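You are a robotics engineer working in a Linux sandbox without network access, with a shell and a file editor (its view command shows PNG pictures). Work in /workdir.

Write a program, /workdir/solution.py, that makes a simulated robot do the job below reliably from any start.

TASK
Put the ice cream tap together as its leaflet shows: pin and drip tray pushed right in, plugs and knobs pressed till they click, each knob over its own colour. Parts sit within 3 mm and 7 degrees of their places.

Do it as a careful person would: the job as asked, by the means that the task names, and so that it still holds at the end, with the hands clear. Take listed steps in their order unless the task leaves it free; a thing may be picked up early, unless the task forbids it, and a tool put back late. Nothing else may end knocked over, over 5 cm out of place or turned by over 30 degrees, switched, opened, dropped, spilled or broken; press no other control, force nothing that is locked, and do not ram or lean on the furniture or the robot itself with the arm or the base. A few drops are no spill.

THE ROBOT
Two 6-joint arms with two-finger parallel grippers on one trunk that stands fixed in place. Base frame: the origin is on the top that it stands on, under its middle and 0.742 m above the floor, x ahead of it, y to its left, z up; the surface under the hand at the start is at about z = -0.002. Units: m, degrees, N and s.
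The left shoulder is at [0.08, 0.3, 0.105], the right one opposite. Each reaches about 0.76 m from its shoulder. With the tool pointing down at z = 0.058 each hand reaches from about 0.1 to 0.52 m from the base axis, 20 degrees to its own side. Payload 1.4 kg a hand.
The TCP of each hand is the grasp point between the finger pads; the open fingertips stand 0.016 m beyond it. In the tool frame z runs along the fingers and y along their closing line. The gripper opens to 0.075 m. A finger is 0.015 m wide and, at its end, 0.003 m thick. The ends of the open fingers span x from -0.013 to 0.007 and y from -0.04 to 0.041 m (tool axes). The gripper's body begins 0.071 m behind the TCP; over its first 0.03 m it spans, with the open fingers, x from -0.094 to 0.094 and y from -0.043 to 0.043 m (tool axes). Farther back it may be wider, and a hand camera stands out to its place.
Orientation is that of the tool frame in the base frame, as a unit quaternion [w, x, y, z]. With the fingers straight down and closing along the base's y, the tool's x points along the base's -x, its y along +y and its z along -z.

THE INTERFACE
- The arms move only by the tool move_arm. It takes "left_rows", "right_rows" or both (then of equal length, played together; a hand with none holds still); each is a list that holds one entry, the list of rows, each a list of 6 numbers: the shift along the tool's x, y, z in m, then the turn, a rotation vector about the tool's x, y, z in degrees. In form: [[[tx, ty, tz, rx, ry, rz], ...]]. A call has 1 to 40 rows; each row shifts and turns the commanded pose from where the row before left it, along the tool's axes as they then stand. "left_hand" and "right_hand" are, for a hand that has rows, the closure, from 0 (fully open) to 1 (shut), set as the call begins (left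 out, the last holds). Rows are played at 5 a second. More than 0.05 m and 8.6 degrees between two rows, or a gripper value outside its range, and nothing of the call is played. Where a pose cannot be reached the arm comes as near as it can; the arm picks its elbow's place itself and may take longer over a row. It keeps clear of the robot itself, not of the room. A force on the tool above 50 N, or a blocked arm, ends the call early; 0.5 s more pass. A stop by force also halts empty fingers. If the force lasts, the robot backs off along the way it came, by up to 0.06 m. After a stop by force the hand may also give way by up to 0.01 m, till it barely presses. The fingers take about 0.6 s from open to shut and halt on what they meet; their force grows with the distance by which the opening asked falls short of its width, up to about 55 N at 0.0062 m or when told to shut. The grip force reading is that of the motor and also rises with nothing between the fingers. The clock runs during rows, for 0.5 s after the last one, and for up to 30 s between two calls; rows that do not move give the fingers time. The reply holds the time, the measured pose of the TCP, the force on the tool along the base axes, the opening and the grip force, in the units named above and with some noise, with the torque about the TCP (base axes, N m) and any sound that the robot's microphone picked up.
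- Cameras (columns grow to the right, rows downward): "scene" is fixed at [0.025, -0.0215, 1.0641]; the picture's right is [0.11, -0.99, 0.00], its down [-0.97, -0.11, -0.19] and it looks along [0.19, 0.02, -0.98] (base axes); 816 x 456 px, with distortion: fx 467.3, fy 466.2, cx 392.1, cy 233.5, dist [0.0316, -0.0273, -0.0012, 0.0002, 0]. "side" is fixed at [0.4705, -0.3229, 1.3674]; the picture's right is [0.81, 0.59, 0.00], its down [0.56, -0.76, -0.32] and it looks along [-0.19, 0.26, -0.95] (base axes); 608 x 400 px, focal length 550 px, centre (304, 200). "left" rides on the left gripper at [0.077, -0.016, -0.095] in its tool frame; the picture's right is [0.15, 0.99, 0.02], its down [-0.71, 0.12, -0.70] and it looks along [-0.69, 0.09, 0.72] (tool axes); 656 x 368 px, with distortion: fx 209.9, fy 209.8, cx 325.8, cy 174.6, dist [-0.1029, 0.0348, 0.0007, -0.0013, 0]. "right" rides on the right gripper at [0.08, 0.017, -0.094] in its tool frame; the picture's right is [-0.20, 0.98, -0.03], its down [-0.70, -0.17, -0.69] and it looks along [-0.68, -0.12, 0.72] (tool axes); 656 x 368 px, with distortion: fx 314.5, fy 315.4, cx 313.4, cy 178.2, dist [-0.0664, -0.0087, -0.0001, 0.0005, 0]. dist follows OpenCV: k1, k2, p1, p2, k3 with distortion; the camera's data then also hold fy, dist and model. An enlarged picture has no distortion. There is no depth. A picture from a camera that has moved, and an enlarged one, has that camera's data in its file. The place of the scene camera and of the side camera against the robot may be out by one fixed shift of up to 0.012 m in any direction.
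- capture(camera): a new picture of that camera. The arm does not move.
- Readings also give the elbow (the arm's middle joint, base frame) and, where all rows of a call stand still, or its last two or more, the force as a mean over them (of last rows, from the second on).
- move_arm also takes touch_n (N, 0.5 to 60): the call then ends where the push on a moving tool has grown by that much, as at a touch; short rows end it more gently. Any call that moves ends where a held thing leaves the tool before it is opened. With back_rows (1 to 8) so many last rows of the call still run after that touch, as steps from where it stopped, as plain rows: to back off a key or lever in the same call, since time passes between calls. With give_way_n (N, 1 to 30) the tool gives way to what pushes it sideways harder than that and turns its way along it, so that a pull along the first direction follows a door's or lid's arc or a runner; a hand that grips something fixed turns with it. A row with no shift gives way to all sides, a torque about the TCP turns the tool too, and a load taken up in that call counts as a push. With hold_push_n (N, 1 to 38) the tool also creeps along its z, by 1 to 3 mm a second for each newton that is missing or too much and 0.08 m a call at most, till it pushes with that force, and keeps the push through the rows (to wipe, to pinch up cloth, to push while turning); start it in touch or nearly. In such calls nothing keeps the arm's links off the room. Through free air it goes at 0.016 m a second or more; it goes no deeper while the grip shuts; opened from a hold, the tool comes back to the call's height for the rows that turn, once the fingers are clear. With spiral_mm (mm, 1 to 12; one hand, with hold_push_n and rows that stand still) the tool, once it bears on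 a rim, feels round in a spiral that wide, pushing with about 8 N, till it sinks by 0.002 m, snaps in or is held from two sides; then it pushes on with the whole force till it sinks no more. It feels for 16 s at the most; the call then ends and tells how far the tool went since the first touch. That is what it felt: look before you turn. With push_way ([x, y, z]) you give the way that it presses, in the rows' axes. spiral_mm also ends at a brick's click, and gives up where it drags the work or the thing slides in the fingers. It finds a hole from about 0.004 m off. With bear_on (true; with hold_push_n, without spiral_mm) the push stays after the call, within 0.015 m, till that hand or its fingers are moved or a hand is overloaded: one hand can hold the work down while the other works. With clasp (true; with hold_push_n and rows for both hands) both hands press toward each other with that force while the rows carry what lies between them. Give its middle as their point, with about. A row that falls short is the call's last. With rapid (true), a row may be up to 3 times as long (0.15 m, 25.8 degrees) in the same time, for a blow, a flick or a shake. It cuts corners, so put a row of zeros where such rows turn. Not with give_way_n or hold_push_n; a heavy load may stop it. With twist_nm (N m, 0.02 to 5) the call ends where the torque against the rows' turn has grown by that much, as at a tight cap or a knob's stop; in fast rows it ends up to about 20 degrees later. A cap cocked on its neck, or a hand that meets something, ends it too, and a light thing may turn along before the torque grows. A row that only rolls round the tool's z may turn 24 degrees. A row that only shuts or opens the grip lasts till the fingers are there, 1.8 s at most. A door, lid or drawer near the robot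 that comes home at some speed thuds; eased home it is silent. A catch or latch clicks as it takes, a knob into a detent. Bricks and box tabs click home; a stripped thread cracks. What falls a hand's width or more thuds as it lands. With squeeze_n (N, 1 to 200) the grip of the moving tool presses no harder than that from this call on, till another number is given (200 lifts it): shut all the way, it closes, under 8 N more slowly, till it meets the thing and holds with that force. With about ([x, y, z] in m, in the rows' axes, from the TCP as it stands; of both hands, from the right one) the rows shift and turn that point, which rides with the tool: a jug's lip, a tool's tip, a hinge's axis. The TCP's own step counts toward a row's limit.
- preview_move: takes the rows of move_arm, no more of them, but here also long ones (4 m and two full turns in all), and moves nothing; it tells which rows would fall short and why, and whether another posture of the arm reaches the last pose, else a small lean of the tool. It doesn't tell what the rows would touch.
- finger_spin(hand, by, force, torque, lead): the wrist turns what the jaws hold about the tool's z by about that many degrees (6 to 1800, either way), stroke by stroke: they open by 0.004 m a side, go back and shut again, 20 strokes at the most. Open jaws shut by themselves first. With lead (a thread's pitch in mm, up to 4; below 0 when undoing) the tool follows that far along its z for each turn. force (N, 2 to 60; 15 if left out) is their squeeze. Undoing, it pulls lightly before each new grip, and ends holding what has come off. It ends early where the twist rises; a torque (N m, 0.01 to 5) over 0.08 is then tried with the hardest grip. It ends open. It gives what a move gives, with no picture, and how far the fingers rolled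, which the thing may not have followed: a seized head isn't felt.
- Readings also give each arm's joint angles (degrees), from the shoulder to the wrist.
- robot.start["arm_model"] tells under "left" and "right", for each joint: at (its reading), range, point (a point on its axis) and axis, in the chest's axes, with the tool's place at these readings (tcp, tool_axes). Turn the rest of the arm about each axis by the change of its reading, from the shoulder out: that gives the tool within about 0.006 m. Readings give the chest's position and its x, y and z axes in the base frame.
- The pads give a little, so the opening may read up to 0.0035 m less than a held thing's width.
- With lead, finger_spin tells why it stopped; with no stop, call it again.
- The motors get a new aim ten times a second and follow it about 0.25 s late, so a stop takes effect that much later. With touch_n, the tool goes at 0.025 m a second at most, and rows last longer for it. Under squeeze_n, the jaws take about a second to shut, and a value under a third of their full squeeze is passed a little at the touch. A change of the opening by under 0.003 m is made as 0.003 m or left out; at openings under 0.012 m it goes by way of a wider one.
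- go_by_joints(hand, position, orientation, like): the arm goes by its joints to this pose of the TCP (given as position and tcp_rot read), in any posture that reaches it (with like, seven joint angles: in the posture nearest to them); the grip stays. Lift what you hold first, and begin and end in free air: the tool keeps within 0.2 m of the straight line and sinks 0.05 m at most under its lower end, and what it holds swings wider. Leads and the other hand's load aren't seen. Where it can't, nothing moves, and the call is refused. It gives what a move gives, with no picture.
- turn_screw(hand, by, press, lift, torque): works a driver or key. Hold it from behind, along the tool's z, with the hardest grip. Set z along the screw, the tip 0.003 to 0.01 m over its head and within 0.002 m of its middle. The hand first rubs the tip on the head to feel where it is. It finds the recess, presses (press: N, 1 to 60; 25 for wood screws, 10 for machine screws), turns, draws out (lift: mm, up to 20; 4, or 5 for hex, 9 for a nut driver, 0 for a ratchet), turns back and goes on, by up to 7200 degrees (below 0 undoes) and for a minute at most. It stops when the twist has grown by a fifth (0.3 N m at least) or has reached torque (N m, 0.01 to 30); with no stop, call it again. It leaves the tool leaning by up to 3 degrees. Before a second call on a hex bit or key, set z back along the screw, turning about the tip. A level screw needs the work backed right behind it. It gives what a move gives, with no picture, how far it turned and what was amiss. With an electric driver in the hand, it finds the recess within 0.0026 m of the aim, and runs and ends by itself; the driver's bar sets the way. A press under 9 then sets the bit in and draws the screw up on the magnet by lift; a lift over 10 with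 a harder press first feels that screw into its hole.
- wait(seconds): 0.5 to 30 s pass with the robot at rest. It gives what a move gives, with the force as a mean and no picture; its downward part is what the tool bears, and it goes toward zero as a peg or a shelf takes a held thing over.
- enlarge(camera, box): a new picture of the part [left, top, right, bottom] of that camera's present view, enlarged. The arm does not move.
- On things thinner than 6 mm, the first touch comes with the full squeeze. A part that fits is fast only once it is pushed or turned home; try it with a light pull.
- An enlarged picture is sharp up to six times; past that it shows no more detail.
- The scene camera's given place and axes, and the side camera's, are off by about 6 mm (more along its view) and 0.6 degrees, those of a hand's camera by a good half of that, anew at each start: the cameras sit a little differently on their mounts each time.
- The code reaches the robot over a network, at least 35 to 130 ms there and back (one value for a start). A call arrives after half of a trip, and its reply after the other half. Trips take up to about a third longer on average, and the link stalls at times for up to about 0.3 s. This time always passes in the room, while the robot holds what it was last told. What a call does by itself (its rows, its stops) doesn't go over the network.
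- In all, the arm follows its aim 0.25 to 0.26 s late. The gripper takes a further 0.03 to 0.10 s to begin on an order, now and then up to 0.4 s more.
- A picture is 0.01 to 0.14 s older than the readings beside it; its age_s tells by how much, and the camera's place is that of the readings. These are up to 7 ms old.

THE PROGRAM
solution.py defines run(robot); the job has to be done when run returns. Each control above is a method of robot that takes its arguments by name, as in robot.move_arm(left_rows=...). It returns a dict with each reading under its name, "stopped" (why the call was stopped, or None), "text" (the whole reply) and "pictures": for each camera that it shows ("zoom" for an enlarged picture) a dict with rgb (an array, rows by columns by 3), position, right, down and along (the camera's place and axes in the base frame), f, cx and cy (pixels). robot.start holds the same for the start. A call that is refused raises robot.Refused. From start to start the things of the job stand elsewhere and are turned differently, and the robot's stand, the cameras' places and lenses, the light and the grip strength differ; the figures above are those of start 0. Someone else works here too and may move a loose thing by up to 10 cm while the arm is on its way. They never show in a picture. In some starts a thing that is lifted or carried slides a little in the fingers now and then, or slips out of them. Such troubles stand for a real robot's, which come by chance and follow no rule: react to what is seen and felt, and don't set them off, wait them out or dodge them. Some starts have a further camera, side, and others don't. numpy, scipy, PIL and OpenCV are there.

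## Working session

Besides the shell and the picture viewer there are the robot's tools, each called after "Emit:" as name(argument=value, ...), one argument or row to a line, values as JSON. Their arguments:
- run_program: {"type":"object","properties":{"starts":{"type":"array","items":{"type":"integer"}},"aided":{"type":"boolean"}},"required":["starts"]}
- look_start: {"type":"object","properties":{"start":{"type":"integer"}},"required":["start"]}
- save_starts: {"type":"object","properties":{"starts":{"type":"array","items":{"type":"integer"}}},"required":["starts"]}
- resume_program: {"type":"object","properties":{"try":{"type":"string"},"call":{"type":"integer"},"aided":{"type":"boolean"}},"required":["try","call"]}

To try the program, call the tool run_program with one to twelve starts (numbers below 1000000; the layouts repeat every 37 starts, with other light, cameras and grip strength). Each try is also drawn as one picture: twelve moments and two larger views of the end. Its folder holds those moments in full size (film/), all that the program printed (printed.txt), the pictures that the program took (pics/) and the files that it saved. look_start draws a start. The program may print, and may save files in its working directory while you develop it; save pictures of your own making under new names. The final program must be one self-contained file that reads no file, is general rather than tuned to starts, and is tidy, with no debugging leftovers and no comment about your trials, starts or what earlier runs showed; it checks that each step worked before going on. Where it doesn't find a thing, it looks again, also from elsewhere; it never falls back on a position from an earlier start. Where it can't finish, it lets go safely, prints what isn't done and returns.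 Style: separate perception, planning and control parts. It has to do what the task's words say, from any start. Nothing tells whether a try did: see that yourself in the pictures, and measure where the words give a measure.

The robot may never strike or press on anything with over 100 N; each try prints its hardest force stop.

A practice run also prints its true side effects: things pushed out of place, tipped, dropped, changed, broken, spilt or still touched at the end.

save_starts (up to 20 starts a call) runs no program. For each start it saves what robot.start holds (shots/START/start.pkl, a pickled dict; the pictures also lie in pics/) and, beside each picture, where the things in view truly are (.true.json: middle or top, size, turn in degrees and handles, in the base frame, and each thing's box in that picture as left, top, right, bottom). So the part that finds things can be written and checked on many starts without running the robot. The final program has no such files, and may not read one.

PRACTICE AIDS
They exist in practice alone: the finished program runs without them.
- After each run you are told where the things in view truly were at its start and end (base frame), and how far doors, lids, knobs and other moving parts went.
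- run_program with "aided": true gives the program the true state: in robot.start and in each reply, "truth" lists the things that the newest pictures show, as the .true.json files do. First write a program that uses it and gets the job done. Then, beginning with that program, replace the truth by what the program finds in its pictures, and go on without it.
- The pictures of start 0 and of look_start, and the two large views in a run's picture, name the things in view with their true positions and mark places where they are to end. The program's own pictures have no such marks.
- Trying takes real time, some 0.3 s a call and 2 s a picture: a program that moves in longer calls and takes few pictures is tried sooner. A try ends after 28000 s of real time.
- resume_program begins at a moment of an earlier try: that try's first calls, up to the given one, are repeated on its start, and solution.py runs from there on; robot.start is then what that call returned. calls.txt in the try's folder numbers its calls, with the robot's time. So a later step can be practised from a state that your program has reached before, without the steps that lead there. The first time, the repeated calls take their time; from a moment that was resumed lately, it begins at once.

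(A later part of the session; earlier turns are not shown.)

```bash
cd /workdir && cat src/e_calibration.py dev/off.py dev/basic.py
```

```text
from c_models import *
from d_fit import *

# ======================================================================================
# Perception: where the hands and their cameras truly are, learnt from pictures of the tap
# ======================================================================================


def camera_pose(picture):
    u, _, v = np.linalg.svd(np.array([picture['right'], picture['down'], picture['along']], float).T)
    return pose(u @ v, picture['position'])


class Arm:
    """What an arm reads, and how its true pose differs from that."""

    # The errors: joint offsets, joint play that fades as the arm moves on, sag under the arm's own
    # weight, the twist of the arm's foot, and the twist of the camera on its bracket.
    OFFSET, PLAY, SAG, FOOT, BRACKET = (slice(k, k + 6) for k in range(0, 30, 6))
    SPREAD = np.concatenate([np.array([1.5, 1.5, 1.5, 3, 3, 4]) * DEG, np.array([1, 1, 1, 2, 2, 2]) * 0.08 * DEG,
                             np.array([0.01, 0.2, 0.2, 0.6, 0.6, 0.6]) * DEG,
                             [3 * MM] * 3, [0.7 * DEG] * 3, [4 * MM] * 3, [0.4 * DEG] * 3])
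    LINK_WEIGHTS = np.array([0, 10, 9, 4.5, 4, 7])

    def __init__(self, hand, start):
        self.hand, self.lens = hand, start['pictures'][hand]
        self.mirror = np.ones(6) if hand == 'left' else np.array([-1.0, 1, 1, 1, -1, -1])
        self.kinematics = Kinematics(start['arm_model'][hand], np.array(start['chest position']))
        self.errors, self.white, self.held = np.zeros(len(self.SPREAD)), np.ones(3), None
        self.note(start)
        self.bracket = inverse(self.read) @ camera_pose(self.lens)

    def note(self, reply):
        w, x, y, z = reply[self.hand + '_tcp_rot']
        self.read = pose(Rotation.from_quat([x, y, z, w]).as_matrix(), reply[self.hand + '_position'])
        self.q = self.kinematics.solve(self.read)[0]
        self.width = reply[self.hand + '_width']
        self.force = np.array(reply.get(self.hand + '_mean force', reply[self.hand + '_force']))

    def bend(self, q, errors):
        """True joint angles less the read ones."""
        tool, points, axes = self.kinematics.chain(q)
        centres = (points + np.concatenate([points[..., 1:, :], tool[..., None, :3, 3]], -2)) / 2
        moments = np.flip(np.cumsum(np.flip(centres * self.LINK_WEIGHTS[:, None], -2), -2), -2)
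        levers = moments - points * np.cumsum(self.LINK_WEIGHTS[::-1])[::-1, None]
        torques = levers[..., 0] * axes[..., 1] - levers[..., 1] * axes[..., 0]
        return errors[self.OFFSET] + errors[self.PLAY] + errors[self.SAG] * torques

    def foot(self, errors):
        return shift(self.kinematics.base) @ small_motion(errors[self.FOOT]) @ shift(-self.kinematics.base)

    def tool_at(self, q, errors=None):
        errors = self.errors if errors is None else errors
        return self.foot(errors) @ self.kinematics.forward(q + self.bend(q, errors))

    def mount(self, errors=None):
        return self.bracket @ small_motion((self.errors if errors is None else errors)[self.BRACKET])

    def joints_for(self, tools, rounds=2):
        """The joint readings at which the tool truly has these poses, and the room left to a limit."""
        tools = inverse(self.foot(self.errors)) @ tools
        q, room = self.kinematics.solve(tools, self.bend(np.array([0, 0.3, 0, 1, 0, 0]), self.errors))
        for _ in range(rounds):
            q, room = self.kinematics.solve(tools, self.bend(q, self.errors))
        return q, room

    @property
    def tool(self):
        return self.tool_at(self.q)


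class Calibration:
    """One estimate, with its covariance, of the tap's place, turn and size and of both arms' errors."""

    NOISE = np.diag([0.15 * MM] * 3 + [0.04 * DEG] * 3) ** 2

    def __init__(self, arms):
        count = len(Arm.SPREAD)
        self.span = {arm: slice(5 + i * count, 5 + (i + 1) * count) for i, arm in enumerate(arms)}
        self.state = np.concatenate([[0, 0, 0, 0, 1.0]] + [arm.errors for arm in arms])
        self.covariance = np.diag(np.concatenate([[1, 1, 0.01, 3, 0.05]] + [Arm.SPREAD] * len(arms)) ** 2)
        for arm in arms:
            arm.errors = self.state[self.span[arm]]

    @property
    def tap(self):
        return pose(rot_about(2, self.state[3]), self.state[:3])

    @property
    def scale(self):
        return float(self.state[4])

    def indices(self, arm, which):
        return np.arange(len(self.state))[self.span[arm]][which]

    def set_bracket(self, arm, camera):
        at = self.indices(arm, Arm.BRACKET)
        self.state[at] = twist_between(arm.bracket, camera.frame)
        self.covariance[np.ix_(at, at)] = camera.covariance[:6, :6] + 9 * self.NOISE

    def travelled(self, arm, angle):
        at, kept = self.indices(arm, Arm.PLAY), math.exp(-angle / 0.8)
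        self.state[at] *= kept
        self.covariance[at] *= kept
        self.covariance[:, at] *= kept
        self.covariance[at, at] += (1 - kept ** 2) * Arm.SPREAD[Arm.PLAY] ** 2

    def loosen_tap(self, distance):
        self.covariance[[0, 1, 3], [0, 1, 3]] += np.array([distance, distance, distance / 0.1]) ** 2

    def miss(self, state, sighting):
        """The twist from where a camera was seen to be, against the tap, to where a state puts it."""
        arm, q, seen, _ = sighting
        errors = state[self.span[arm]]
        camera = inverse(pose(rot_about(2, state[3]), state[:3])) @ arm.tool_at(q, errors) @ arm.mount(errors)
        camera[:3, 3] /= state[4]
        return twist_between(seen, camera)

    def absorb(self, sightings, rounds=2):
        """Takes in sightings: arm, joint readings, camera pose against a tap of usual size, its covariance."""
        state, prior = self.state.copy(), np.linalg.inv(self.covariance)
        normal = prior
        for turn in range(rounds):
            normal, target = prior.copy(), prior @ (self.state - state)
            for sighting in sightings:
                miss, slopes = self.miss(state, sighting), np.zeros((6, len(state)))
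                for k in np.r_[:5, self.span[sighting[0]]]:
                    slopes[:, k] = (self.miss(state + 1e-6 * (np.arange(len(state)) == k), sighting) - miss) / 1e-6
                weight = np.linalg.inv(sighting[3] + self.NOISE)
                if turn >= rounds / 2:
                    weight /= 1 + miss @ weight @ miss / 30
                normal += slopes.T @ weight @ slopes
                target -= slopes.T @ weight @ miss
            state += np.linalg.solve(normal, target)
        self.state[:], self.covariance = state, np.linalg.inv(normal)


class HandView(View):
    """A picture from a hand's camera, with that hand's fingers where they then were."""

    def __init__(self, arm, picture, others):
        super().__init__(picture, arm.white, None)
        self.arm, self.width = arm, arm.width
        self.q = arm.kinematics.solve(camera_pose(picture) @ inverse(arm.bracket))[0]
        self.postures = {other: other.q for other in others}
        self.anchor()

    def anchor(self, play=0.0, frame=None):
        """Puts the camera where the arm's model has it, free to be off by about `play` (m)."""
        mount = self.arm.mount()
        self.camera = Node(self.arm.tool_at(self.q) @ mount if frame is None else frame, [play] * 3 + [5 * play] * 3)
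        self.tool = Node(inverse(mount), shapes=PALM, parent=self.camera, traced=False)
        self.gripper = [self.tool] + [Node(shift(EY * side * self.width / 2), shapes=shapes, parent=self.tool,
                                           traced=False) for side, shapes in FINGERS.items()]

    def sighting(self, tap):
        seen = inverse(tap.frame) @ self.camera.frame
        seen[:3, 3] /= tap.scale
        return self.arm, self.q, seen, self.camera.covariance[:6, :6]


def colour_cast(views):
    """The colour that these views give to what is grey, which most of a room is."""
    colours = np.concatenate([view.rgb[::6, ::6].reshape(-1, 3) for view in views])
    colours = colours[(colours.mean(1) > np.median(colours) * 0.7) & (colours.max(1) < 250)]
    return np.median(colours / colours.mean(1, keepdims=True), 0)


def find_bracket(arm, views):
    """The camera's pose on the tool, from the fingers as views with different backgrounds show them."""
    camera = Node(arm.bracket, Arm.SPREAD[Arm.BRACKET])
    plain = copy.copy(views[0])
    plain.camera, plain.rgb = camera, sum(view.rgb for view in views) / len(views)
    fingers = [Node(shift(EY * side * plain.width / 2), shapes=shapes) for side, shapes in FINGERS.items()]
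    fit([plain], fingers, 10 * MM)
    return camera


def dark_discs(view, height):
    """Place and radius of the dark, round patches in a view, taken to lie at that height."""
    grey, found = view.rgb.mean(2), []
    bright = cv2.blur(cv2.dilate(grey, np.ones((61, 61))), (31, 31))
    for outline in cv2.findContours((grey < 0.42 * bright).astype(np.uint8), cv2.RETR_LIST, cv2.CHAIN_APPROX_NONE)[0]:
        if len(outline) >= 12:
            flat = (view.on_level(outline[:, 0], height)[:, :2] / MM).astype(np.float32)
            (x, y), radius = cv2.minEnclosingCircle(flat)
            if 4 < radius < 20 and cv2.contourArea(flat) > 0.5 * math.pi * radius ** 2:
                found.append((x * MM + 1j * y * MM, radius * MM))
    return np.array([f[0] for f in found], complex), np.array([f[1] for f in found])


def spot_tap(view, table, scale):
    """The tap's rough pose from the pattern of its five holes in one view, or None."""
    height = table + TOP * scale * MM
    places, radii = dark_discs(view, height)
    holes, best = (HOLES[:, 0] + 1j * HOLES[:, 1]) * scale * MM, None
    for (i, j), (a, b) in itertools.product(itertools.permutations(range(len(places)), 2), ((0, 2), (0, 4), (2, 3))):
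        turn = (places[j] - places[i]) / (holes[b] - holes[a])
        if not 0.75 < abs(turn) < 1.3:
            continue
        origin = places[i] - turn * holes[a]
        misses = np.hypot(np.abs((origin + turn * holes)[:, None] - places),
                          1.5 * (HOLES[:, 2:] * scale * MM * abs(turn) - radii)).min(1) / (6 * MM)
        score = np.minimum(misses, 1.5).sum()
        if (misses < 1).sum() >= 4 and (best is None or score < best[0]):
            best = score, origin, turn
    if best is None:
        return None
    _, origin, turn = best
    eye = view.camera.frame[:3, 3]
    top = eye + (np.array([origin.real, origin.imag, height]) - eye) / abs(turn)
    return pose(rot_about(2, np.angle(turn)), top - EZ * TOP * scale * MM)
import sys,json,glob;sys.path.insert(0,'/workdir/dev')
from shapefit import *
from e_calibration import *
def load(s,verbose=False):
    st,D=pickle.load(open(f'/workdir/runs/00{8 if s else 7}_start{s}/data.pkl','rb'))
    arms={h:Arm(h,st) for h in HANDS};cal=Calibration(list(arms.values()));views=[]
    for d in D:
        if d['tag']!='survey' or abs(d['q'][5])<1: continue
        for h,a in arms.items(): a.q=d['Q'][h];a.width=d['W'][h]
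        views.append(HandView(arms[d['cam']],d,arms.values()))
    for a in arms.values():
        vs=[v for v in views if v.arm is a];a.white=colour_cast(vs)
        for v in vs: v.rgb/=a.white.astype(np.float32)
        cal.set_bracket(a,find_bracket(a,vs))
    S=[];shapes=tap_shapes()
    for i,v in enumerate(views):
        v.anchor();F=spot_tap(v,0,1)
        if F is None: continue
        v.anchor(.02);tap=Node(F,shapes=shapes);fit([v],[tap]+v.gripper,5*MM,.4*MM)
        if verbose: print(i,round(tap.support,2),tap.points,end='; ')
        if tap.support>.33: S.append(v.sighting(tap));cal.state[[0,1,3]]=*F[:2,3],heading(F[:3,0])
    x,P=cal.state.copy(),cal.covariance.copy();cal.absorb(S,6)
    S=[]
    for i,v in enumerate(views):
        v.anchor(.005);tap=Node(cal.tap,shapes=shapes,scale=cal.scale);fit([v],[tap]+v.gripper,5*MM,.4*MM)
        if tap.support>.4 and tap.points>60: S.append(v.sighting(tap))
    cal.state[:]=x;cal.covariance=P;cal.absorb(S,6)
    if verbose:
        print('\n',s,len(S),'tap',cal.state[:3],round(cal.state[3]/DEG,1),round(cal.scale,3))
        for a in arms.values(): e=a.errors;print('   ',(e[:6]/DEG).round(1),(e[12:18]/DEG).round(2),(e[18:21]/MM).round(1),(e[21:24]/DEG).round(1),(e[24:27]/MM).round(1),(e[27:]/DEG).round(1))
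    for v in views: v.anchor()
    return st,arms,cal,views
if __name__=='__main__':
    for s in sys.argv[1:]:
        t=time.time();o=load(int(s),True)
        for v in o[3]: v.rgb=v.rgb.astype(np.float16)
        pickle.dump(o,open(f'/workdir/tmp/sv{s}.pkl','wb'))
    print(time.time()-t)
def truth(s):
    T={}
    for f in glob.glob(f'/workdir/shots/{s}/pics/*.true.json'):
        j=json.load(open(f))
        for t in (j['things'] if isinstance(j,dict) else j): T[t['name'],tuple(t['centre'])]=t
    return list(T.values())
import sys,pickle,time
sys.path.insert(0,'/workdir/src')
from a_geometry import *
np.set_printoptions(precision=4,suppress=True,linewidth=160)
class B:
    def __init__(s,robot,hand):
        s.r=robot;s.h=hand;s.k=Kinematics(robot.start['arm_model'][hand],np.array(robot.start['chest position']));s.up(robot.start)
        p=robot.start['pictures'][hand]
        s.mount=inverse(s.T)@pose(np.array([p['right'],p['down'],p['along']]).T,p['position'])
    def up(s,r):
        s.last=r;q=r[s.h+'_tcp_rot'];s.T=pose(Rotation.from_quat(q[1:]+q[:1]).as_matrix(),r[s.h+'_position']);s.q=s.k.solve(s.T)[0]
    def play(s,Ts,**k):
        rows=[];c=s.T
        for T in Ts:
            t=twist_between(c,T);n=int(max(1,np.ceil(max(norm(t[:3])/.045,norm(t[3:])/(8*DEG)))));a=c
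            for i in range(n):
                b=blend(c,T,(i+1)/n);t=twist_between(a,b);rows.append(list(t[:3])+list(t[3:]/DEG));a=b
            c=T
        rows.append([0]*6)
        for i in range(0,len(rows),40):
            s.rows(rows[i:i+40],**k)
            if s.last['stopped']: print('STOP',s.last['stopped']);break
        return s.last
    def rows(s,rows,**k):
        if 'hand' in k: k[s.h+'_hand']=k.pop('hand')
        s.up(s.r.move_arm(**{s.h+'_rows':[[[float(x) for x in r] for r in rows]]},**k));return s.last
    def joint(s,T):
        q,m=s.k.solve(T);assert m>0,(q/DEG,m/DEG)
        n=int(np.abs(q-s.q).max()/(6*DEG))+1
        return s.play(s.k.forward(np.linspace(s.q,q,n+1)[1:]))
    def look_pose(s,cam,target,off=22,roll=None):
        d=unit(np.array(target,float)-cam);best=None
        v=np.array([-math.sin(off*DEG),0,math.cos(off*DEG)])
        for r in (range(-90,91,10) if roll is None else [roll]):
            R0=tool_axes(heading(d),angle_between(d,-EZ)-off*DEG);R=rot(d*r*DEG)@R0
            T=pose(R,cam-R@s.mount[:3,3]);q,m=s.k.solve(T)
            sc=min(m/DEG,8)-abs(r)*.05
            if m>2*DEG and (best is None or sc>best[0]): best=(sc,T)
        return None if best is None else best[1]
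    def box(s,pts):
        p=s.r.start['pictures'][s.h];c=apply(inverse(s.T@s.mount),pts);x=c[:,:2]/c[:,2:];r2=(x**2).sum(1,keepdims=True)
        x=x*(1+p['dist'][0]*r2+p['dist'][1]*r2**2);u=x*p['f']+[p['cx'],p['cy']]
        a=np.clip(u.min(0),0,[600,330]);b=np.clip(u.max(0),a+30,[656,368]);return [int(v) for v in (*a,*b)]
def cube(c,h): return np.array(c)+np.array(list(itertools.product((-1,1),repeat=3)))*h
```

```bash
cd /workdir && cat src/f_table.py; cat solution.py
```

```text
from e_calibration import *

# ======================================================================================
# Perception: a map of the table, and the parts on it
# ======================================================================================

CELL, MAP_CORNER, MAP_SHAPE = 2.5 * MM, np.array([-0.2, -0.9]), (420, 720)


def cell_of(points):
    cells = np.clip(np.round((points[..., :2] - MAP_CORNER) / CELL).astype(int), 0, np.array(MAP_SHAPE) - 1)
    return cells[..., 0], cells[..., 1]


def place_of(cells, height):
    flat = MAP_CORNER + CELL * np.asarray(cells, float)
    return np.concatenate([flat, np.full(flat.shape[:-1] + (1,), height)], -1)


def disc(radius):
    steps = np.arange(-int(radius), int(radius) + 1)
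    return (np.hypot(steps[:, None], steps) <= radius).astype(np.uint8)


def footprint(points, margin=0.0):
    mask = np.zeros(MAP_SHAPE, np.uint8)
    hull = cv2.convexHull(np.round((points[:, 1::-1] - MAP_CORNER[::-1]) / CELL * 16).astype(np.int32))
    cv2.fillConvexPoly(mask, hull, 1, shift=4)
    return cv2.dilate(mask, disc(margin / CELL)) > 0


def from_above(view, image, height):
    """An image with the view's outline, laid on the map at that height."""
    back, zoom = inverse(view.camera.frame), np.array(image.shape[1::-1]) / view.size
    lens = np.diag([*(view.focal * zoom), 1])
    lens[:2, 2] = (view.centre + 0.5) * zoom - 0.5
    plane = np.column_stack([back[:3, 1] * CELL, back[:3, 0] * CELL, apply(back, [*MAP_CORNER, height])])
    return cv2.warpPerspective(image, lens @ plane, MAP_SHAPE[::-1], flags=cv2.WARP_INVERSE_MAP | cv2.INTER_NEAREST)


class Part:
    """A part of the tap: on the table, in a hand or in its seat."""

    def __init__(self, kind, frame, rest=0, support=1.0):
        self.kind, self.frame, self.rest, self.support = kind, frame, rest, support
        self.seat, self.in_hand, self.failures = None, None, []

    def skin(self, scale):
        return apply(self.frame, self.kind.skin * scale * MM)

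    def middle(self, scale):
        return apply(self.frame, self.kind.middle * scale * MM)


def find_boards(points, table):
    """The leaning boards (leaflets) among points in space: the lower and upper corners of each."""
    boards = []
    headings, slopes = np.meshgrid(np.arange(-60, 61, 1.5) * DEG, np.arange(56, 76, 2.5) * DEG)
    normals = (ring(headings) - EZ / np.tan(slopes)[..., None]).reshape(-1, 3)
    points = points - table * EZ
    for _ in range(7):
        high = points[points[:, 2] > 0.02]
        votes = np.array([np.bincount(np.clip(high @ n / 0.004, 0, 249).astype(int), minlength=250) for n in normals])
        votes[:, [0, -1]] = 0
        best, offset = np.unravel_index(ndimage.uniform_filter1d(votes * 1.0, 3).argmax(), votes.shape)
        back, slope, offset = level(headings.flat[best]), math.tan(slopes.flat[best]), (offset + 0.5) * 0.004
        along, behind = np.cross(EZ, back), points @ normals[best] - offset
        strips = np.round(points @ along / 0.005).astype(int) + 300
        counts = np.bincount(strips[np.abs(behind) < 0.008], minlength=600)
        runs, _ = ndimage.label(ndimage.binary_closing(ndimage.binary_opening(counts >= 5, [1] * 3), [1] * 10))
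        run = np.flatnonzero(runs == np.bincount(runs, counts * (runs > 0)).argmax())
        within = (strips >= run[0] - 3) & (strips <= run[-1] + 3)
        on_it = points[within & (np.abs(behind) < 0.008), 2]
        if runs.any() and (on_it > 0.06).sum() > 60 and ((on_it > 0.02) & (on_it < 0.06)).sum() > 60 and len(run) > 24:
            boards.append(np.array([[back * (offset + z / slope) + along * (strip - 300) * 0.005 + EZ * (table + z)
                                     for strip in (run[0] - 1, run[-1] + 1)] for z in (0, 0.28)]))
            points = points[~within | (behind < -0.02)]
        else:
            points = points[~within | (np.abs(behind) > 0.008)]
    return boards


class Overview:
    """What a set of views says about each place on the table."""

    def __init__(self, views, tap, table):
        self.views, self.table, self.blockers = views, table, [tap]
        self.small = [cv2.resize(view.rgb, None, fx=0.5, fy=0.5, interpolation=cv2.INTER_AREA) for view in views]
        self.clear = [self.unblocked(view, small) for view, small in zip(views, self.small)]
        self.agreement, self.surface = self.sweep()
        cells = np.argwhere((self.agreement > 0.22) & ~footprint(apply(tap.frame, skin_of(tap.shapes) * MM), 0.03))
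        self.boards = find_boards(place_of(cells, table) + EZ * self.surface[tuple(cells.T)][:, None], table)
        for board in self.boards:
            face = np.vstack([board[0], board[1, ::-1]]) / MM
            self.blockers.append(Node(np.eye(4), shapes=[Prism(face, face - 5 * EZ, None)], traced=False))
        self.clear = [self.unblocked(view, small) for view, small in zip(views, self.small)]
        self.plain = [self.plain_grey(small) * clear for small, clear in zip(self.small, self.clear)]
        self.seen, votes = self.count(self.clear, 0), self.count(self.plain, 0)
        bare = ndimage.binary_opening((votes >= 1) & (votes >= 0.26 * self.seen), disc(1.5))
        labels, _ = ndimage.label(bare)
        self.bare = bare & (np.bincount(labels.ravel())[labels] * CELL ** 2 > 0.07 ** 2)

    def unblocked(self, view, small):
        coarse = np.moveaxis(np.mgrid[2:view.size[1]:4, 2:view.size[0]:4], 0, -1)[..., ::-1]
        rays = view.rays(coarse).reshape(-1, 3)
        clear = np.isinf(first_hit(view.gripper + self.blockers, view.camera.frame[:3, 3], rays)) & (rays[:, 2] < -0.3)
        return cv2.erode(cv2.resize(clear.reshape(coarse.shape[:2]).astype(np.uint8), small.shape[1::-1]), disc(3.2))

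    @staticmethod
    def plain_grey(small):
        smooth, grey = cv2.GaussianBlur(small, (0, 0), 0.6), small.mean(2)
        slope = np.hypot(*(cv2.Sobel(np.log(smooth + 20), -1, k, 1 - k) for k in (0, 1))).max(2) / 8
        plain = (slope < 0.028) & (np.linalg.norm(tint_of(smooth), axis=2) < 0.15) & (grey > 0.4 * np.percentile(grey, 70))
        return cv2.morphologyEx(plain.astype(np.uint8), cv2.MORPH_OPEN, disc(3.2))

    def count(self, images, height):
        return sum(from_above(view, image, self.table + height) for view, image in zip(self.views, images))

    def sweep(self):
        """For each place, how well the views' fine detail agrees at the best height, and that height."""
        details = []
        for small, clear in zip(self.small, self.clear):
            logs = np.log(small + 30)
            detail = cv2.GaussianBlur(logs, (0, 0), 0.7) - cv2.GaussianBlur(logs, (0, 0), 2.25)
            detail /= np.sqrt(cv2.GaussianBlur((detail ** 2).sum(2), (0, 0), 2.5) + 0.03 ** 2)[..., None]
            details.append(np.dstack([detail * clear[..., None], clear]).astype(np.float32))
        best, surface = np.zeros((2,) + MAP_SHAPE, np.float32)
        for height in np.arange(0, 0.22, 0.004):
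            total, squares = np.zeros((2,) + MAP_SHAPE + (4,), np.float32)
            for view, detail in zip(self.views, details):
                laid = from_above(view, detail, self.table + height)
                total += laid
                cv2.accumulateSquare(laid, squares)
            pairs = total * total - squares
            score = cv2.blur(cv2.transform(pairs, np.float32([[1, 1, 1, 0]])) / (pairs[..., 3] + 6), (7, 7))
            surface[score > best] = height
            best = np.maximum(best, score)
        return best, surface

    def heights(self, explained):
        """How high the things may be that are not explained: each no higher than the lowest line of
        sight over it to bare table. Also the places that are not bare."""
        tables, bare = [], self.bare.astype(np.uint8)
        for view, plain in zip(self.views, self.plain):
            pixels = np.moveaxis(np.indices(plain.shape), 0, -1)[..., ::-1] * 2 + 0.5
            tables.append(cv2.dilate(plain * bare[cell_of(view.on_level(pixels, self.table))], disc(1)))
        clutter = ndimage.binary_opening(~self.bare & ~explained & (self.seen >= 2), disc(2.3))
        heights = np.full(MAP_SHAPE, 0.12, np.float32)
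        for height in np.arange(0.115, 0, -0.005):
            heights[self.count(tables, height) >= 1] = height
        breadth = cv2.dilate(ndimage.distance_transform_edt(clutter).astype(np.float32) * CELL, disc(10))
        heights = np.maximum(np.minimum(heights, 3.5 * breadth - 0.015), self.surface * (self.agreement > 0.4))
        heights = cv2.medianBlur((heights * clutter * (heights > 0.021)).astype(np.float32), 5)
        for board in self.boards:
            cells = np.argwhere(footprint(board.reshape(4, 3), 5 * MM))
            rise = (board[1, 0] - board[0, 0]) * [1, 1, 0]
            heights[tuple(cells.T)] = 0.02 + 0.28 * (place_of(cells, 0) - board[0, 0]) @ rise / (rise @ rise)
        return heights, ~(self.bare | explained)

    def share(self, test, heights):
        """The share of views in which each place passes a test, at the worst of these heights."""
        images = [(test(small, plain) * clear).astype(np.float32)
                  for small, plain, clear in zip(self.small, self.plain, self.clear)]
        return np.min([self.count(images, z) / (self.count(self.clear, z) + 0.7) for z in heights], 0)

    def leads(self, kind):
        """Places where a part of this kind may lie, the likeliest first."""
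        if kind.colour in TINTS:
            share = self.share(lambda small, plain: likeness(small, kind.colour), [0.012])
        elif kind.colour == 'black':
            share = self.share(lambda small, plain: ramp(small.max(2) / np.percentile(small, 70), 0.6, 0.4), [0.01])
        else:
            share = self.share(lambda small, plain: (1 - plain) * ramp(np.linalg.norm(tint_of(small), axis=2), 0.3, 0.15),
                               [0.004, 0.018])
        share = share.astype(np.float32)
        inner, outer = (20, 70) if kind is TRAY else (5, 25)
        peak = cv2.GaussianBlur(share, (0, 0), inner * MM / CELL) - cv2.GaussianBlur(share, (0, 0), outer * MM / CELL)
        near_bare = ndimage.distance_transform_edt(~self.bare) * CELL < outer * MM + 0.015
        cells = np.argwhere((peak == cv2.dilate(peak, disc(7))) & (peak > 0.15) & near_bare)
        return place_of(cells[np.argsort(-peak[tuple(cells.T)])], self.table)


def resting_spread(frame, slide, turn, sink=1.0 * MM, tilt=0.5 * DEG):
    """The spread of a part that may slide and turn on the table."""
    return np.kron(np.eye(2), frame[:3, :3].T) @ np.diag([slide, slide, sink, tilt, tilt, turn])


def open_views(views, point, radius, blockers):
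    """The views that show most of a ball, the sharpest first."""
    points, rated = point + np.vstack([ring(np.arange(8) * math.pi / 4), 0 * EZ]) * radius, []
    for view in views:
        eye = view.camera.frame[:3, 3]
        shown = view.shows(view.project(points)) & (first_hit(view.gripper + blockers, eye, points - eye) > 1)
        if shown.mean() > 0.6:
            rated.append((shown.mean() ** 3 * view.focal / norm(point - eye), view))
    return [view for _, view in sorted(rated, key=lambda pair: -pair[0])]


def match_part(kind, views, place, radius, scale, blockers, rests):
    """The part of this kind that best explains the views near a place on the table."""
    middle = kind.resting(0, place, 0, scale) @ shift(kind.middle * scale * MM)
    matchers = [Matcher(view, middle[:3, 3], radius, 1.3 * kind.radius * MM, 1.2 * MM) for view in views]
    guesses = []
    for rest in rests:
        upright = abs(kind.rests[rest][2, 2]) > 0.9
        turn = 2 * math.pi / (kind.fold if upright else 1)
        for yaw in spaced(0, turn, min(15 * DEG, 6 / kind.radius)):
            node = Node(kind.resting(rest, place, yaw, scale), shapes=kind.shapes, scale=scale)
            found = [matcher.best([node], [node] + blockers) for matcher in matchers]
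            guesses.append((sum(score for score, _ in found), rest, node.frame, found))
    best = None
    for _, rest, frame, found in sorted(guesses, key=lambda guess: -guess[0])[:4]:
        centre = apply(frame, kind.middle * scale * MM)
        view, (_, move) = max(zip(views, found), key=lambda pair: pair[1][0])
        frame = shift(view.on_level(view.project(centre + move), centre[2]) - centre) @ frame
        part = refine_part(Part(kind, frame, rest), views, scale, blockers, 3 * MM)
        if best is None or part.support > best.support:
            best = part
    return best


def refine_part(part, views, scale, blockers, reach):
    node = Node(part.frame, resting_spread(part.frame, 10 * MM, 20 * DEG), part.kind.shapes, scale)
    for view in views:
        view.anchor(0.8 * MM if len(views) > 1 else 0.0)
    fit(views, [node] + blockers, reach, 0.4 * MM)
    for view in views:
        view.anchor()
    return Part(part.kind, node.frame, part.rest, node.support)


def find_parts(overview, kind, wanted, scale, known, rests):
    """Up to `wanted` parts of a kind that are not among the known ones."""
    found = []
    for place in overview.leads(kind)[:wanted + 9]:
        if any(footprint(part.skin(scale), 4 * MM)[cell_of(place)] for part in known + found):
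            continue
        views = open_views(overview.views, place + 0.012 * EZ, min(kind.radius, 40) * MM, overview.blockers)[:3]
        if len(views) >= 2:
            part = match_part(kind, views, place, (12 + 0.15 * kind.radius) * MM, scale, overview.blockers, rests)
            found += [part] * (part.support > 0.3)
        if sum(part.support > 0.55 for part in found) >= wanted:
            break
    return sorted(found, key=lambda part: -part.support)
import sys;sys.path.insert(0,'/workdir/dev')
from basic import *
class C(B):
    def __init__(s,robot,h):
        super().__init__(robot,h);s.cmd=s.T.copy()
    def go(s,Ts,settle=1,**k):
        rows=[];c=s.cmd
        for T in Ts:
            t=twist_between(c,T);n=int(max(1,np.ceil(max(norm(t[:3])/.045,norm(t[3:])/(8*DEG)))));a=c
            for i in range(n):
                b=blend(c,T,(i+1)/n);t=twist_between(a,b);rows.append(list(t[:3])+list(t[3:]/DEG));a=b
            c=T
        rows+=[[0]*6]*settle
        for i in range(0,len(rows),40):
            s.rows(rows[i:i+40],**k)
            if s.last['stopped']: print(s.last['stopped'])
        s.cmd=c
    def jq(s,q):
        q0=s.k.solve(s.cmd)[0];n=int(norm(q-q0)/(7*DEG))+1
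        s.go(s.k.forward(np.linspace(q0,q,n+1)[1:]))
def run(robot):
    data=[];A={h:C(robot,h) for h in HANDS}
    def snap(cam,box,tag):
        p=robot.enlarge(camera=cam,box=box)['pictures']['zoom'];p.update(cam=cam,tag=tag,box=box,Q={h:A[h].q for h in HANDS},W={h:A[h].last[h+'_width'] for h in HANDS})
        if cam in A: p.update(T=A[cam].T,q=A[cam].q,cmd=A[cam].cmd,force=A[cam].last[cam+'_force'])
        data.append(p)
    PARK=np.array([25,-25,0,75,0,0.])
    M={'left':np.ones(6),'right':np.array([-1,1,1,1,-1,-1])}
    for h in HANDS:
        b=A[h];b.go([pose(tool_axes(0,15*DEG),[0.31,b.T[1,3],0.19])]);b.jq(PARK*M[h]*DEG)
    for h in HANDS:
        b=A[h];p=robot.start['pictures'][h];w=min(328,p['f']*1.1);hh=w*368/656
        top=max(0,p['cy']-0.33*p['f']-hh);l=np.clip(p['cx']-w,0,656-2*w);box=[int(l),int(top),int(l+2*w),int(top+2*hh)]
        for rest,azs in (((-20,14,84,20,90),(12,-15,-42,-69)),((8,-14,84,-20,-90),(-50,-25,0,25,50))):
            for az in azs:
                b.jq(np.r_[az,rest]*M[h]*DEG);snap(h,box,'survey')
                if az in(-42,): snap(h,b.box(apply(b.T,cube([0,0,-0.005],[.012,.05,.025]))),'fing')
        b.jq(PARK*M[h]*DEG)
    if abs(robot.start['left_position'][2]-0.1204)<2e-4 and abs(robot.start['left_position'][0]-0.395)<2e-4:
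        b=A['left'];f=open('press.txt','w');b.go([b.cmd],hand=1)
        for lean,roll,x in((45,0,[0.32,0.11,0.03]),(45,90,[0.30,0.11,0.03])):
            T=pose(tool_axes(-36*DEG,lean*DEG)@rot_about(2,roll*DEG),[0.47,0.24,.03]) if 0 else None
        b=A['right'];b.go([b.cmd],hand=1)
        for lean,roll in((40,0),(45,90)):
            T=pose(tool_axes(0*DEG,lean*DEG)@rot_about(2,roll*DEG),[0.37,-0.28,.025])
            b.jq(b.k.solve(shift([0,0,.15])@T)[0]);b.go([T])
            for d in [(0,0,-.005)]*8+[(.003,0,0)]*2+[(-.003,0,0)]*2+[(0,.003,0)]*2+[(0,0,.15)]:
                b.go([shift(d)@b.cmd],settle=3);print(((b.cmd-T)[:3,3]*1e3).round(1),((b.T-T)[:3,3]*1e3).round(1),(rotvec(b.T[:3,:3]@T[:3,:3].T)/DEG).round(1),b.last['right_mean force'],b.last['right_torque'],file=f)
        f.close()
    pickle.dump((robot.start,data),open('data.pkl','wb'))
```

```bash
cd /workdir && cat dev/shapefit.py dev/mont.py; ls runs/008_start1 runs/008_start1/film; cat runs/008_start1/printed.txt; head -30 runs/008_start1/calls.txt; cat shots/1/pics/*scene*.true.json | head -c 2500; cat tmp/sw.py
```

```text
import sys;sys.path.insert(0,'/workdir/dev')
from basic import *
from d_fit import *
from mont import mont
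def campose(p):
    R=np.array([p['right'],p['down'],p['along']]).T;u,_,v=np.linalg.svd(R);return pose(u@v,p['position'])
def draw(view,traces,k=2):
    im=cv2.resize(np.clip(view.rgb[...,::-1],0,255).astype(np.uint8),None,fx=k,fy=k,interpolation=cv2.INTER_CUBIC)
    for t in traces:
        if t.view is not view: continue
        u=view.project(apply(t.node.frame,t.points*t.node.scale*MM))
        for p,f in zip(u,t.fit): cv2.circle(im,tuple(int(x) for x in ((p+.5)*k-.5)*16),20,(0,255,0) if f>.25 else (0,0,255),-1,cv2.LINE_AA,4)
    return im
def shapefit(sets,build,par,sig,widths,verbose=True):
    """sets: list of (views,nodes); nodes with .kind get shapes build(par)[kind]"""
    par=dict(par);p0=dict(par);names=[k for k in sig if sig[k]>0]
    free=[]
    for views,nodes in sets:
        for node in list(nodes)+[v.camera for v in views]: free+=[n for n in node.lineage() if len(n.state) and n not in free]
    ends=np.cumsum([len(names)]+[len(n.state) for n in free]);span={n:slice(a,b) for n,a,b in zip(free,ends,ends[1:])}
    for width in widths:
        S=build(par);Sd=[build({**par,k:par[k]+1e-4}) for k in names]
        N=np.eye(ends[-1]);b=-np.concatenate([[(par[k]-p0[k])/sig[k] for k in names]]+[n.state for n in free]);alltr=[]
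        for views,nodes in sets:
            for n in nodes:
                if hasattr(n,'kind'): n.shapes=S[n.kind]
            for v in views:
                for n in nodes:
                    if not n.traced: continue
                    t=Trace(v,n,nodes,3*width)
                    if not len(t.points): continue
                    alltr.append(t);w,g,m,wt=t.measure(width);rows=np.zeros((len(m),ends[-1]))
                    for sign,chain in ((1,n.lineage()),(-1,v.camera.lineage())):
                        for c in chain:
                            if c in span: rows[:,span[c]]+=sign*c.pull(w,g,c is n and sign>0)
                    if hasattr(n,'kind'):
                        base=[s.edges(t.own_eye,t.step)[0] for s in n.shapes];key=[pickle.dumps(s) for s in n.shapes]
                        for j,k in enumerate(names):
                            d=[]
                            for s,b0,k0 in zip(Sd[j][n.kind],base,key):
                                e=b0 if pickle.dumps(s)==k0 else s.edges(t.own_eye,t.step)[0]
                                d.append(np.clip((e-b0)/1e-4,-5,5) if e.shape==b0.shape else 0*b0)
                            rows[:,j]=(np.concatenate(d)[t.index]@n.frame[:3,:3].T*g).sum(1)*n.scale*MM*sig[k]
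                    N+=(rows.T*wt)@rows;b+=(rows.T*wt)@m
        x=np.linalg.solve(N,b)
        for j,k in enumerate(names): par[k]+=x[j]*sig[k]
        for n in free: n.state=n.state+x[span[n]]
    C=np.linalg.inv(N)
    for n in free: n.covariance=n.spread@C[span[n],span[n]]@n.spread.T
    if verbose: print(', '.join(f"{k}={par[k]:.2f}" for k in par));print('sd',', '.join(f"{k}={np.sqrt(C[j,j])*sig[k]:.2f}" for j,k in enumerate(names)),'| fit',np.mean(np.concatenate([t.fit for t in alltr])))
    return par,alltr
def white_of(p):
    x=p['rgb'].reshape(-1,3).astype(float);x=x[(x.min(1)>70)&(x.max(1)<245)];w=np.median(x/x.mean(1,keepdims=True),0);return w
def dark_blobs(rgb):
    g=rgb.mean(2);out=[]
    m=(g<0.35*np.percentile(g,80)).astype(np.uint8)
    for c in cv2.findContours(m,cv2.RETR_EXTERNAL,cv2.CHAIN_APPROX_NONE)[0]:
        a=cv2.contourArea(c)
        if a<40 or len(c)<10: continue
        e=cv2.fitEllipse(c)
        if abs(a/(np.pi*e[1][0]*e[1][1]/4)-1)<.03 and a/cv2.contourArea(cv2.convexHull(c))>.95: out.append((*e[0],max(e[1])))
    return np.array(out).reshape(-1,3)
def undist(p):
    K=np.array([[p['f'],0,p['cx']-.5],[0,p['fy'],p['cy']-.5],[0,0,1]]);K2=K.copy();K2[1,1]=p['f'];q=dict(p);q['rgb']=cv2.undistort(p['rgb'],K,np.array(p['dist'],float),None,K2);return q
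import sys,cv2,numpy as np,os
def mont(ims,cols,w,names=None):
    h=int(w*368/656);out=[]
    for i,im in enumerate(ims):
        s=min(w/im.shape[1],h/im.shape[0]);r=cv2.resize(im,None,fx=s,fy=s,interpolation=cv2.INTER_AREA if s<1 else cv2.INTER_CUBIC)[:h,:w]
        c=np.zeros((h,w,3),np.uint8);c[:r.shape[0],:r.shape[1]]=r
        if names: cv2.putText(c,str(names[i]),(3,14),0,0.45,(0,0,0),3);cv2.putText(c,str(names[i]),(3,14),0,0.45,(0,255,255),1)
        out.append(c)
    while len(out)%cols: out.append(out[0]*0)
    return np.vstack([np.hstack(out[i:i+cols]) for i in range(0,len(out),cols)])
if __name__=='__main__':
    cols,w=int(sys.argv[1]),int(sys.argv[2]);fs=sys.argv[3:]
    cv2.imwrite('/workdir/tmp/m.png',mont([cv2.imread(f) for f in fs],cols,w,[os.path.basename(f)[:-4] for f in fs]))
runs/008_start1:
calls.txt
data.pkl
film
film.png
pics
printed.txt
solution.py

runs/008_start1/film:
00_0s.png
01_7s.png
02_13s.png
03_23s.png
04_29s.png
05_36s.png
06_36s.png
07_42s.png
08_52s.png
09_58s.png
10_65s.png
11_65s.png
1 1.4 s move_arm
2 3.2 s move_arm
3 4.7 s move_arm
4 6.5 s move_arm
5 11.2 s move_arm
6 11.3 s enlarge
7 12.9 s move_arm
8 13.1 s enlarge
9 14.7 s move_arm
10 14.8 s enlarge
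11 15.0 s enlarge
12 16.6 s move_arm
13 16.8 s enlarge
14 23.2 s move_arm
15 23.4 s enlarge
16 25.0 s move_arm
17 25.1 s enlarge
18 26.8 s move_arm
19 26.9 s enlarge
20 28.6 s move_arm
21 28.7 s enlarge
22 30.3 s move_arm
23 30.5 s enlarge
24 35.7 s move_arm
25 40.3 s move_arm
26 40.5 s enlarge
27 42.1 s move_arm
28 42.2 s enlarge
29 43.9 s move_arm
30 44.0 s enlarge
{"time_s": 0.0, "things": [{"name": "draw valve", "centre": [0.181, 0.241, 0.036], "size": [0.026, 0.026, 0.086], "yaw": -163.0, "tilt": 0, "foot_top_z": [-0.008, 0.079], "box": [346, 152, 363, 191]}, {"name": "draw lever", "centre": [0.319, 0.325, 0.025], "size": [0.02, 0.039, 0.064], "yaw": 22.0, "tilt": 0, "foot_top_z": [-0.008, 0.057], "box": [410, 124, 426, 152]}, {"name": "draw valve", "centre": [0.547, 0.313, 0.036], "size": [0.026, 0.026, 0.086], "yaw": -54.0, "tilt": 0, "foot_top_z": [-0.008, 0.079], "box": [518, 99, 537, 138]}, {"name": "draw lever", "centre": [0.401, -0.09, 0.025], "size": [0.02, 0.039, 0.064], "yaw": -33.0, "tilt": 0, "foot_top_z": [-0.008, 0.057], "box": [508, 300, 522, 314]}, {"name": "draw valve", "centre": [0.162, 0.124, 0.036], "size": [0.026, 0.026, 0.086], "yaw": -24.0, "tilt": 0, "foot_top_z": [-0.008, 0.079], "box": [344, 203, 362, 241]}, {"name": "draw lever", "centre": [0.347, -0.235, 0.025], "size": [0.02, 0.039, 0.064], "yaw": -171.0, "tilt": 0, "foot_top_z": [-0.008, 0.057], "box": [496, 390, 518, 419]}, {"name": "pivot pin", "centre": [0.399, -0.146, -0.001], "size": [0.174, 0.019, 0.019], "yaw": -161.0, "tilt": 3, "foot_top_z": [-0.014, 0.012]}, {"name": "drip tray", "centre": [0.216, 0.014, 0.002], "size": [0.16, 0.068, 0.02], "yaw": -81.0, "tilt": 0, "foot_top_z": [-0.008, 0.012], "box": [362, 235, 426, 326]}, {"name": "lever knob", "centre": [0.389, 0.274, 0.005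], "size": [0.025, 0.025, 0.034], "yaw": -154.0, "tilt": 90, "foot_top_z": [-0.008, 0.017], "box": [446, 145, 466, 163]}, {"name": "lever knob", "centre": [0.369, 0.21, 0.009], "size": [0.025, 0.025, 0.034], "yaw": 121.0, "tilt": 0, "foot_top_z": [-0.008, 0.027], "box": [447, 168, 461, 186]}, {"name": "lever knob", "centre": [0.45, 0.237, 0.005], "size": [0.025, 0.025, 0.034], "yaw": 28.0, "tilt": 90, "foot_top_z": [-0.008, 0.017], "box": [479, 154, 499, 172]}, {"name": "bleed plug", "centre": [0.24, 0.357, 0.003], "size": [0.022, 0.022, 0.039], "yaw": 159.0, "tilt": 83, "foot_top_z": [-0.011, 0.016], "box": [366, 130, 386, 142]}, {"name": "bleed plug", "centre": [0.24, 0.286, 0.003], "size": [0.022, 0.022, 0.039], "yaw": -87.0, "tilt": 83, "foot_top_z": [-0.011, 0.016], "box": [375, 150, 388, 171]}, {"name": "thumb nut", "centre": [0.336, -0.343, 0.093], "size": [0.025, 0.025, 0.019], "yaw": -107.0, "tilt": 0, "foot_top_z": [0.084, 0.103]}, {"name": "sump filter", "centre": [0.432, 0.382, 0.021], "size": [0.049, 0.049, 0.058], "yaw": 118.0, "tilt": 0,import sys;sys.path.insert(0,'/workdir/dev')
from off import *
from f_table import *
out=[]
for s in sys.argv[1:]:
    st,arms,cal,views=pickle.load(open(f'tmp/sv{s}.pkl','rb'));T=truth(s)
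    for v in views: v.rgb=v.rgb.astype(np.float32)
    t=time.time();o=Overview(views,Node(cal.tap,shapes=tap_shapes(),scale=cal.scale,traced=False),cal.state[2]);parts=[]
    print(s,len(o.boards),end=' ')
    for kind in (TRAY,VALVE,PLUG,*KNOBS.values(),PIN,LEVER):
        F=find_parts(o,kind,STOCK[kind],cal.scale,parts,range(len(kind.rests)) if kind is not LEVER else [0]);parts+=F[:STOCK[kind]];print('|',kind.name[:5],end=' ')
        for p in F[:STOCK[kind]+1]:
            c=apply(p.frame,(kind.skin.min(0)+kind.skin.max(0))/2*MM*cal.scale);e=min((c-t['centre'] for t in T if kind.name.split()[-1] in t['name']),key=norm)
            print(f'{p.support:.2f}'[1:]+f':{norm(e[:2])*1e3:.0f}/{e[2]*1e3:.0f}',end=' ')
    ex=footprint(apply(cal.tap,corners((-95,-100,0),(60,100,1))*MM*cal.scale),.015)
    for p in parts: ex|=footprint(p.skin(cal.scale),.012)
    H,_=o.heights(ex);print(round(time.time()-t))
    im=cv2.applyColorMap(np.clip(H/.28*255,0,255).astype(np.uint8),cv2.COLORMAP_TURBO);im[H<.002]=220;im[(H<.002)&~o.bare]=180;im[ex]=255
    out.append(im[::-1,::-1][30:360,60:660])
cv2.imwrite('tmp/m.png',np.vstack([np.hstack(out[i:i+2]) for i in range(0,len(out),2)]))
```

View /workdir/start0/pics/000_scene.png

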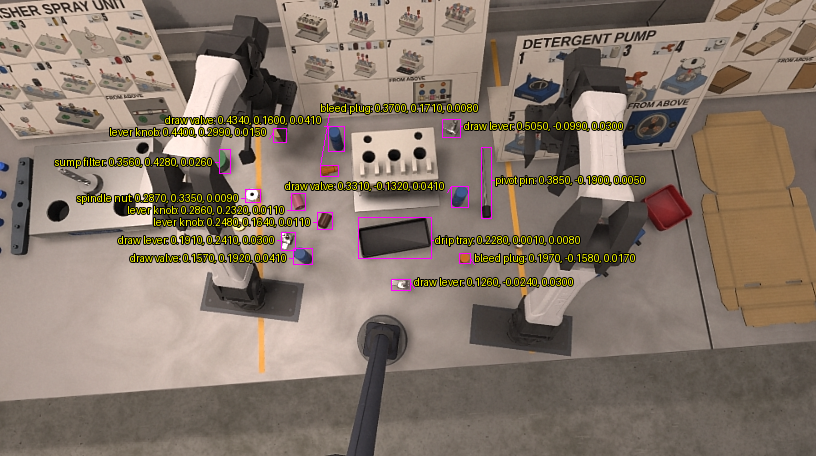

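```bash
cd /workdir && ls tmp | head -80; ls runs; ls runs/001*/pics | head -30
```

```text
a.py
col.py
fb.pkl
fb.py
fc.py
ff.py
fp.py
fr.py
k.py
k2.py
ks.py
lp.py
m.png
m1.png
ov0.png
ov1.png
ov2.png
ov3.png
ov4.png
rect.py
sv0.pkl
sv1.pkl
sv14.pkl
sv16.pkl
sv17.pkl
sv19.pkl
sv2.pkl
sv3.pkl
sv5.pkl
sv7.pkl
sv8.pkl
sv9.pkl
sw.py
sw2.py
002_start0
003_start0
004_start0
005_start0
006_start0
006_start1
006_start2
007_start0
007_start7
008_start0
008_start1
008_start14
008_start16
008_start17
008_start19
008_start2
008_start3
008_start5
008_start7
008_start8
008_start9ls: cannot access 'runs/001*/pics': No such file or directory
```

```bash
cd /workdir && ls runs/002_start0/pics runs/003_start0/pics runs/004_start0/pics | tr '\n' ' '; python3 dev/mont.py 5 260 $(ls runs/003_start0/pics/*.png | head -25)
```

```text
runs/002_start0/pics: 000_left.json 000_left.png 000_right.json 000_right.png 000_scene.json 000_scene.png 000_side.json 000_side.png 001_zoom.json 001_zoom.png 002_zoom.json 002_zoom.png 003_zoom.json 003_zoom.png 004_zoom.json 004_zoom.png 005_zoom.json 005_zoom.png 006_zoom.json 006_zoom.png 007_zoom.json 007_zoom.png 008_zoom.json 008_zoom.png 009_zoom.json 009_zoom.png  runs/003_start0/pics: 000_left.json 000_left.png 000_right.json 000_right.png 000_scene.json 000_scene.png 000_side.json 000_side.png 047_left.json 047_left.png 048_zoom.json 048_zoom.png  runs/004_start0/pics: 000_left.json 000_left.png 000_right.json 000_right.png 000_scene.json 000_scene.png 000_side.json 000_side.png 001_zoom.json 001_zoom.png 002_zoom.json 002_zoom.png 003_zoom.json 003_zoom.png 008_zoom.json 008_zoom.png 010_zoom.json 010_zoom.png 012_zoom.json 012_zoom.png 015_zoom.json 015_zoom.png 017_zoom.json 017_zoom.png 020_zoom.json 020_zoom.png 022_zoom.json 022_zoom.png 025_zoom.json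 025_zoom.png 027_zoom.json 027_zoom.png 030_zoom.json 030_zoom.png 032_zoom.json 032_zoom.png 035_zoom.json 035_zoom.png 040_zoom.json 040_zoom.png 042_zoom.json 042_zoom.png 044_zoom.json 044_zoom.png 047_zoom.json 047_zoom.png 049_zoom.json 049_zoom.png 051_zoom.json 051_zoom.png 054_zoom.json 054_zoom.png 056_zoom.json 056_zoom.png 059_zoom.json 059_zoom.png 061_zoom.json 061_zoom.png 064_zoom.json 064_zoom.png 
```

View /workdir/tmp/m.png

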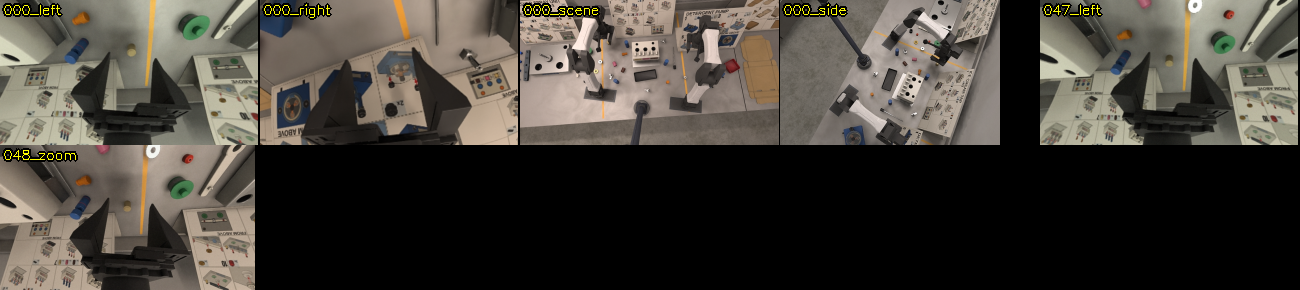

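```bash
cd /workdir && rm tmp/m.png; python3 dev/mont.py 4 330 $(ls runs/004_start0/pics/*zoom.png | head -16)
```

```text
(no output)
```

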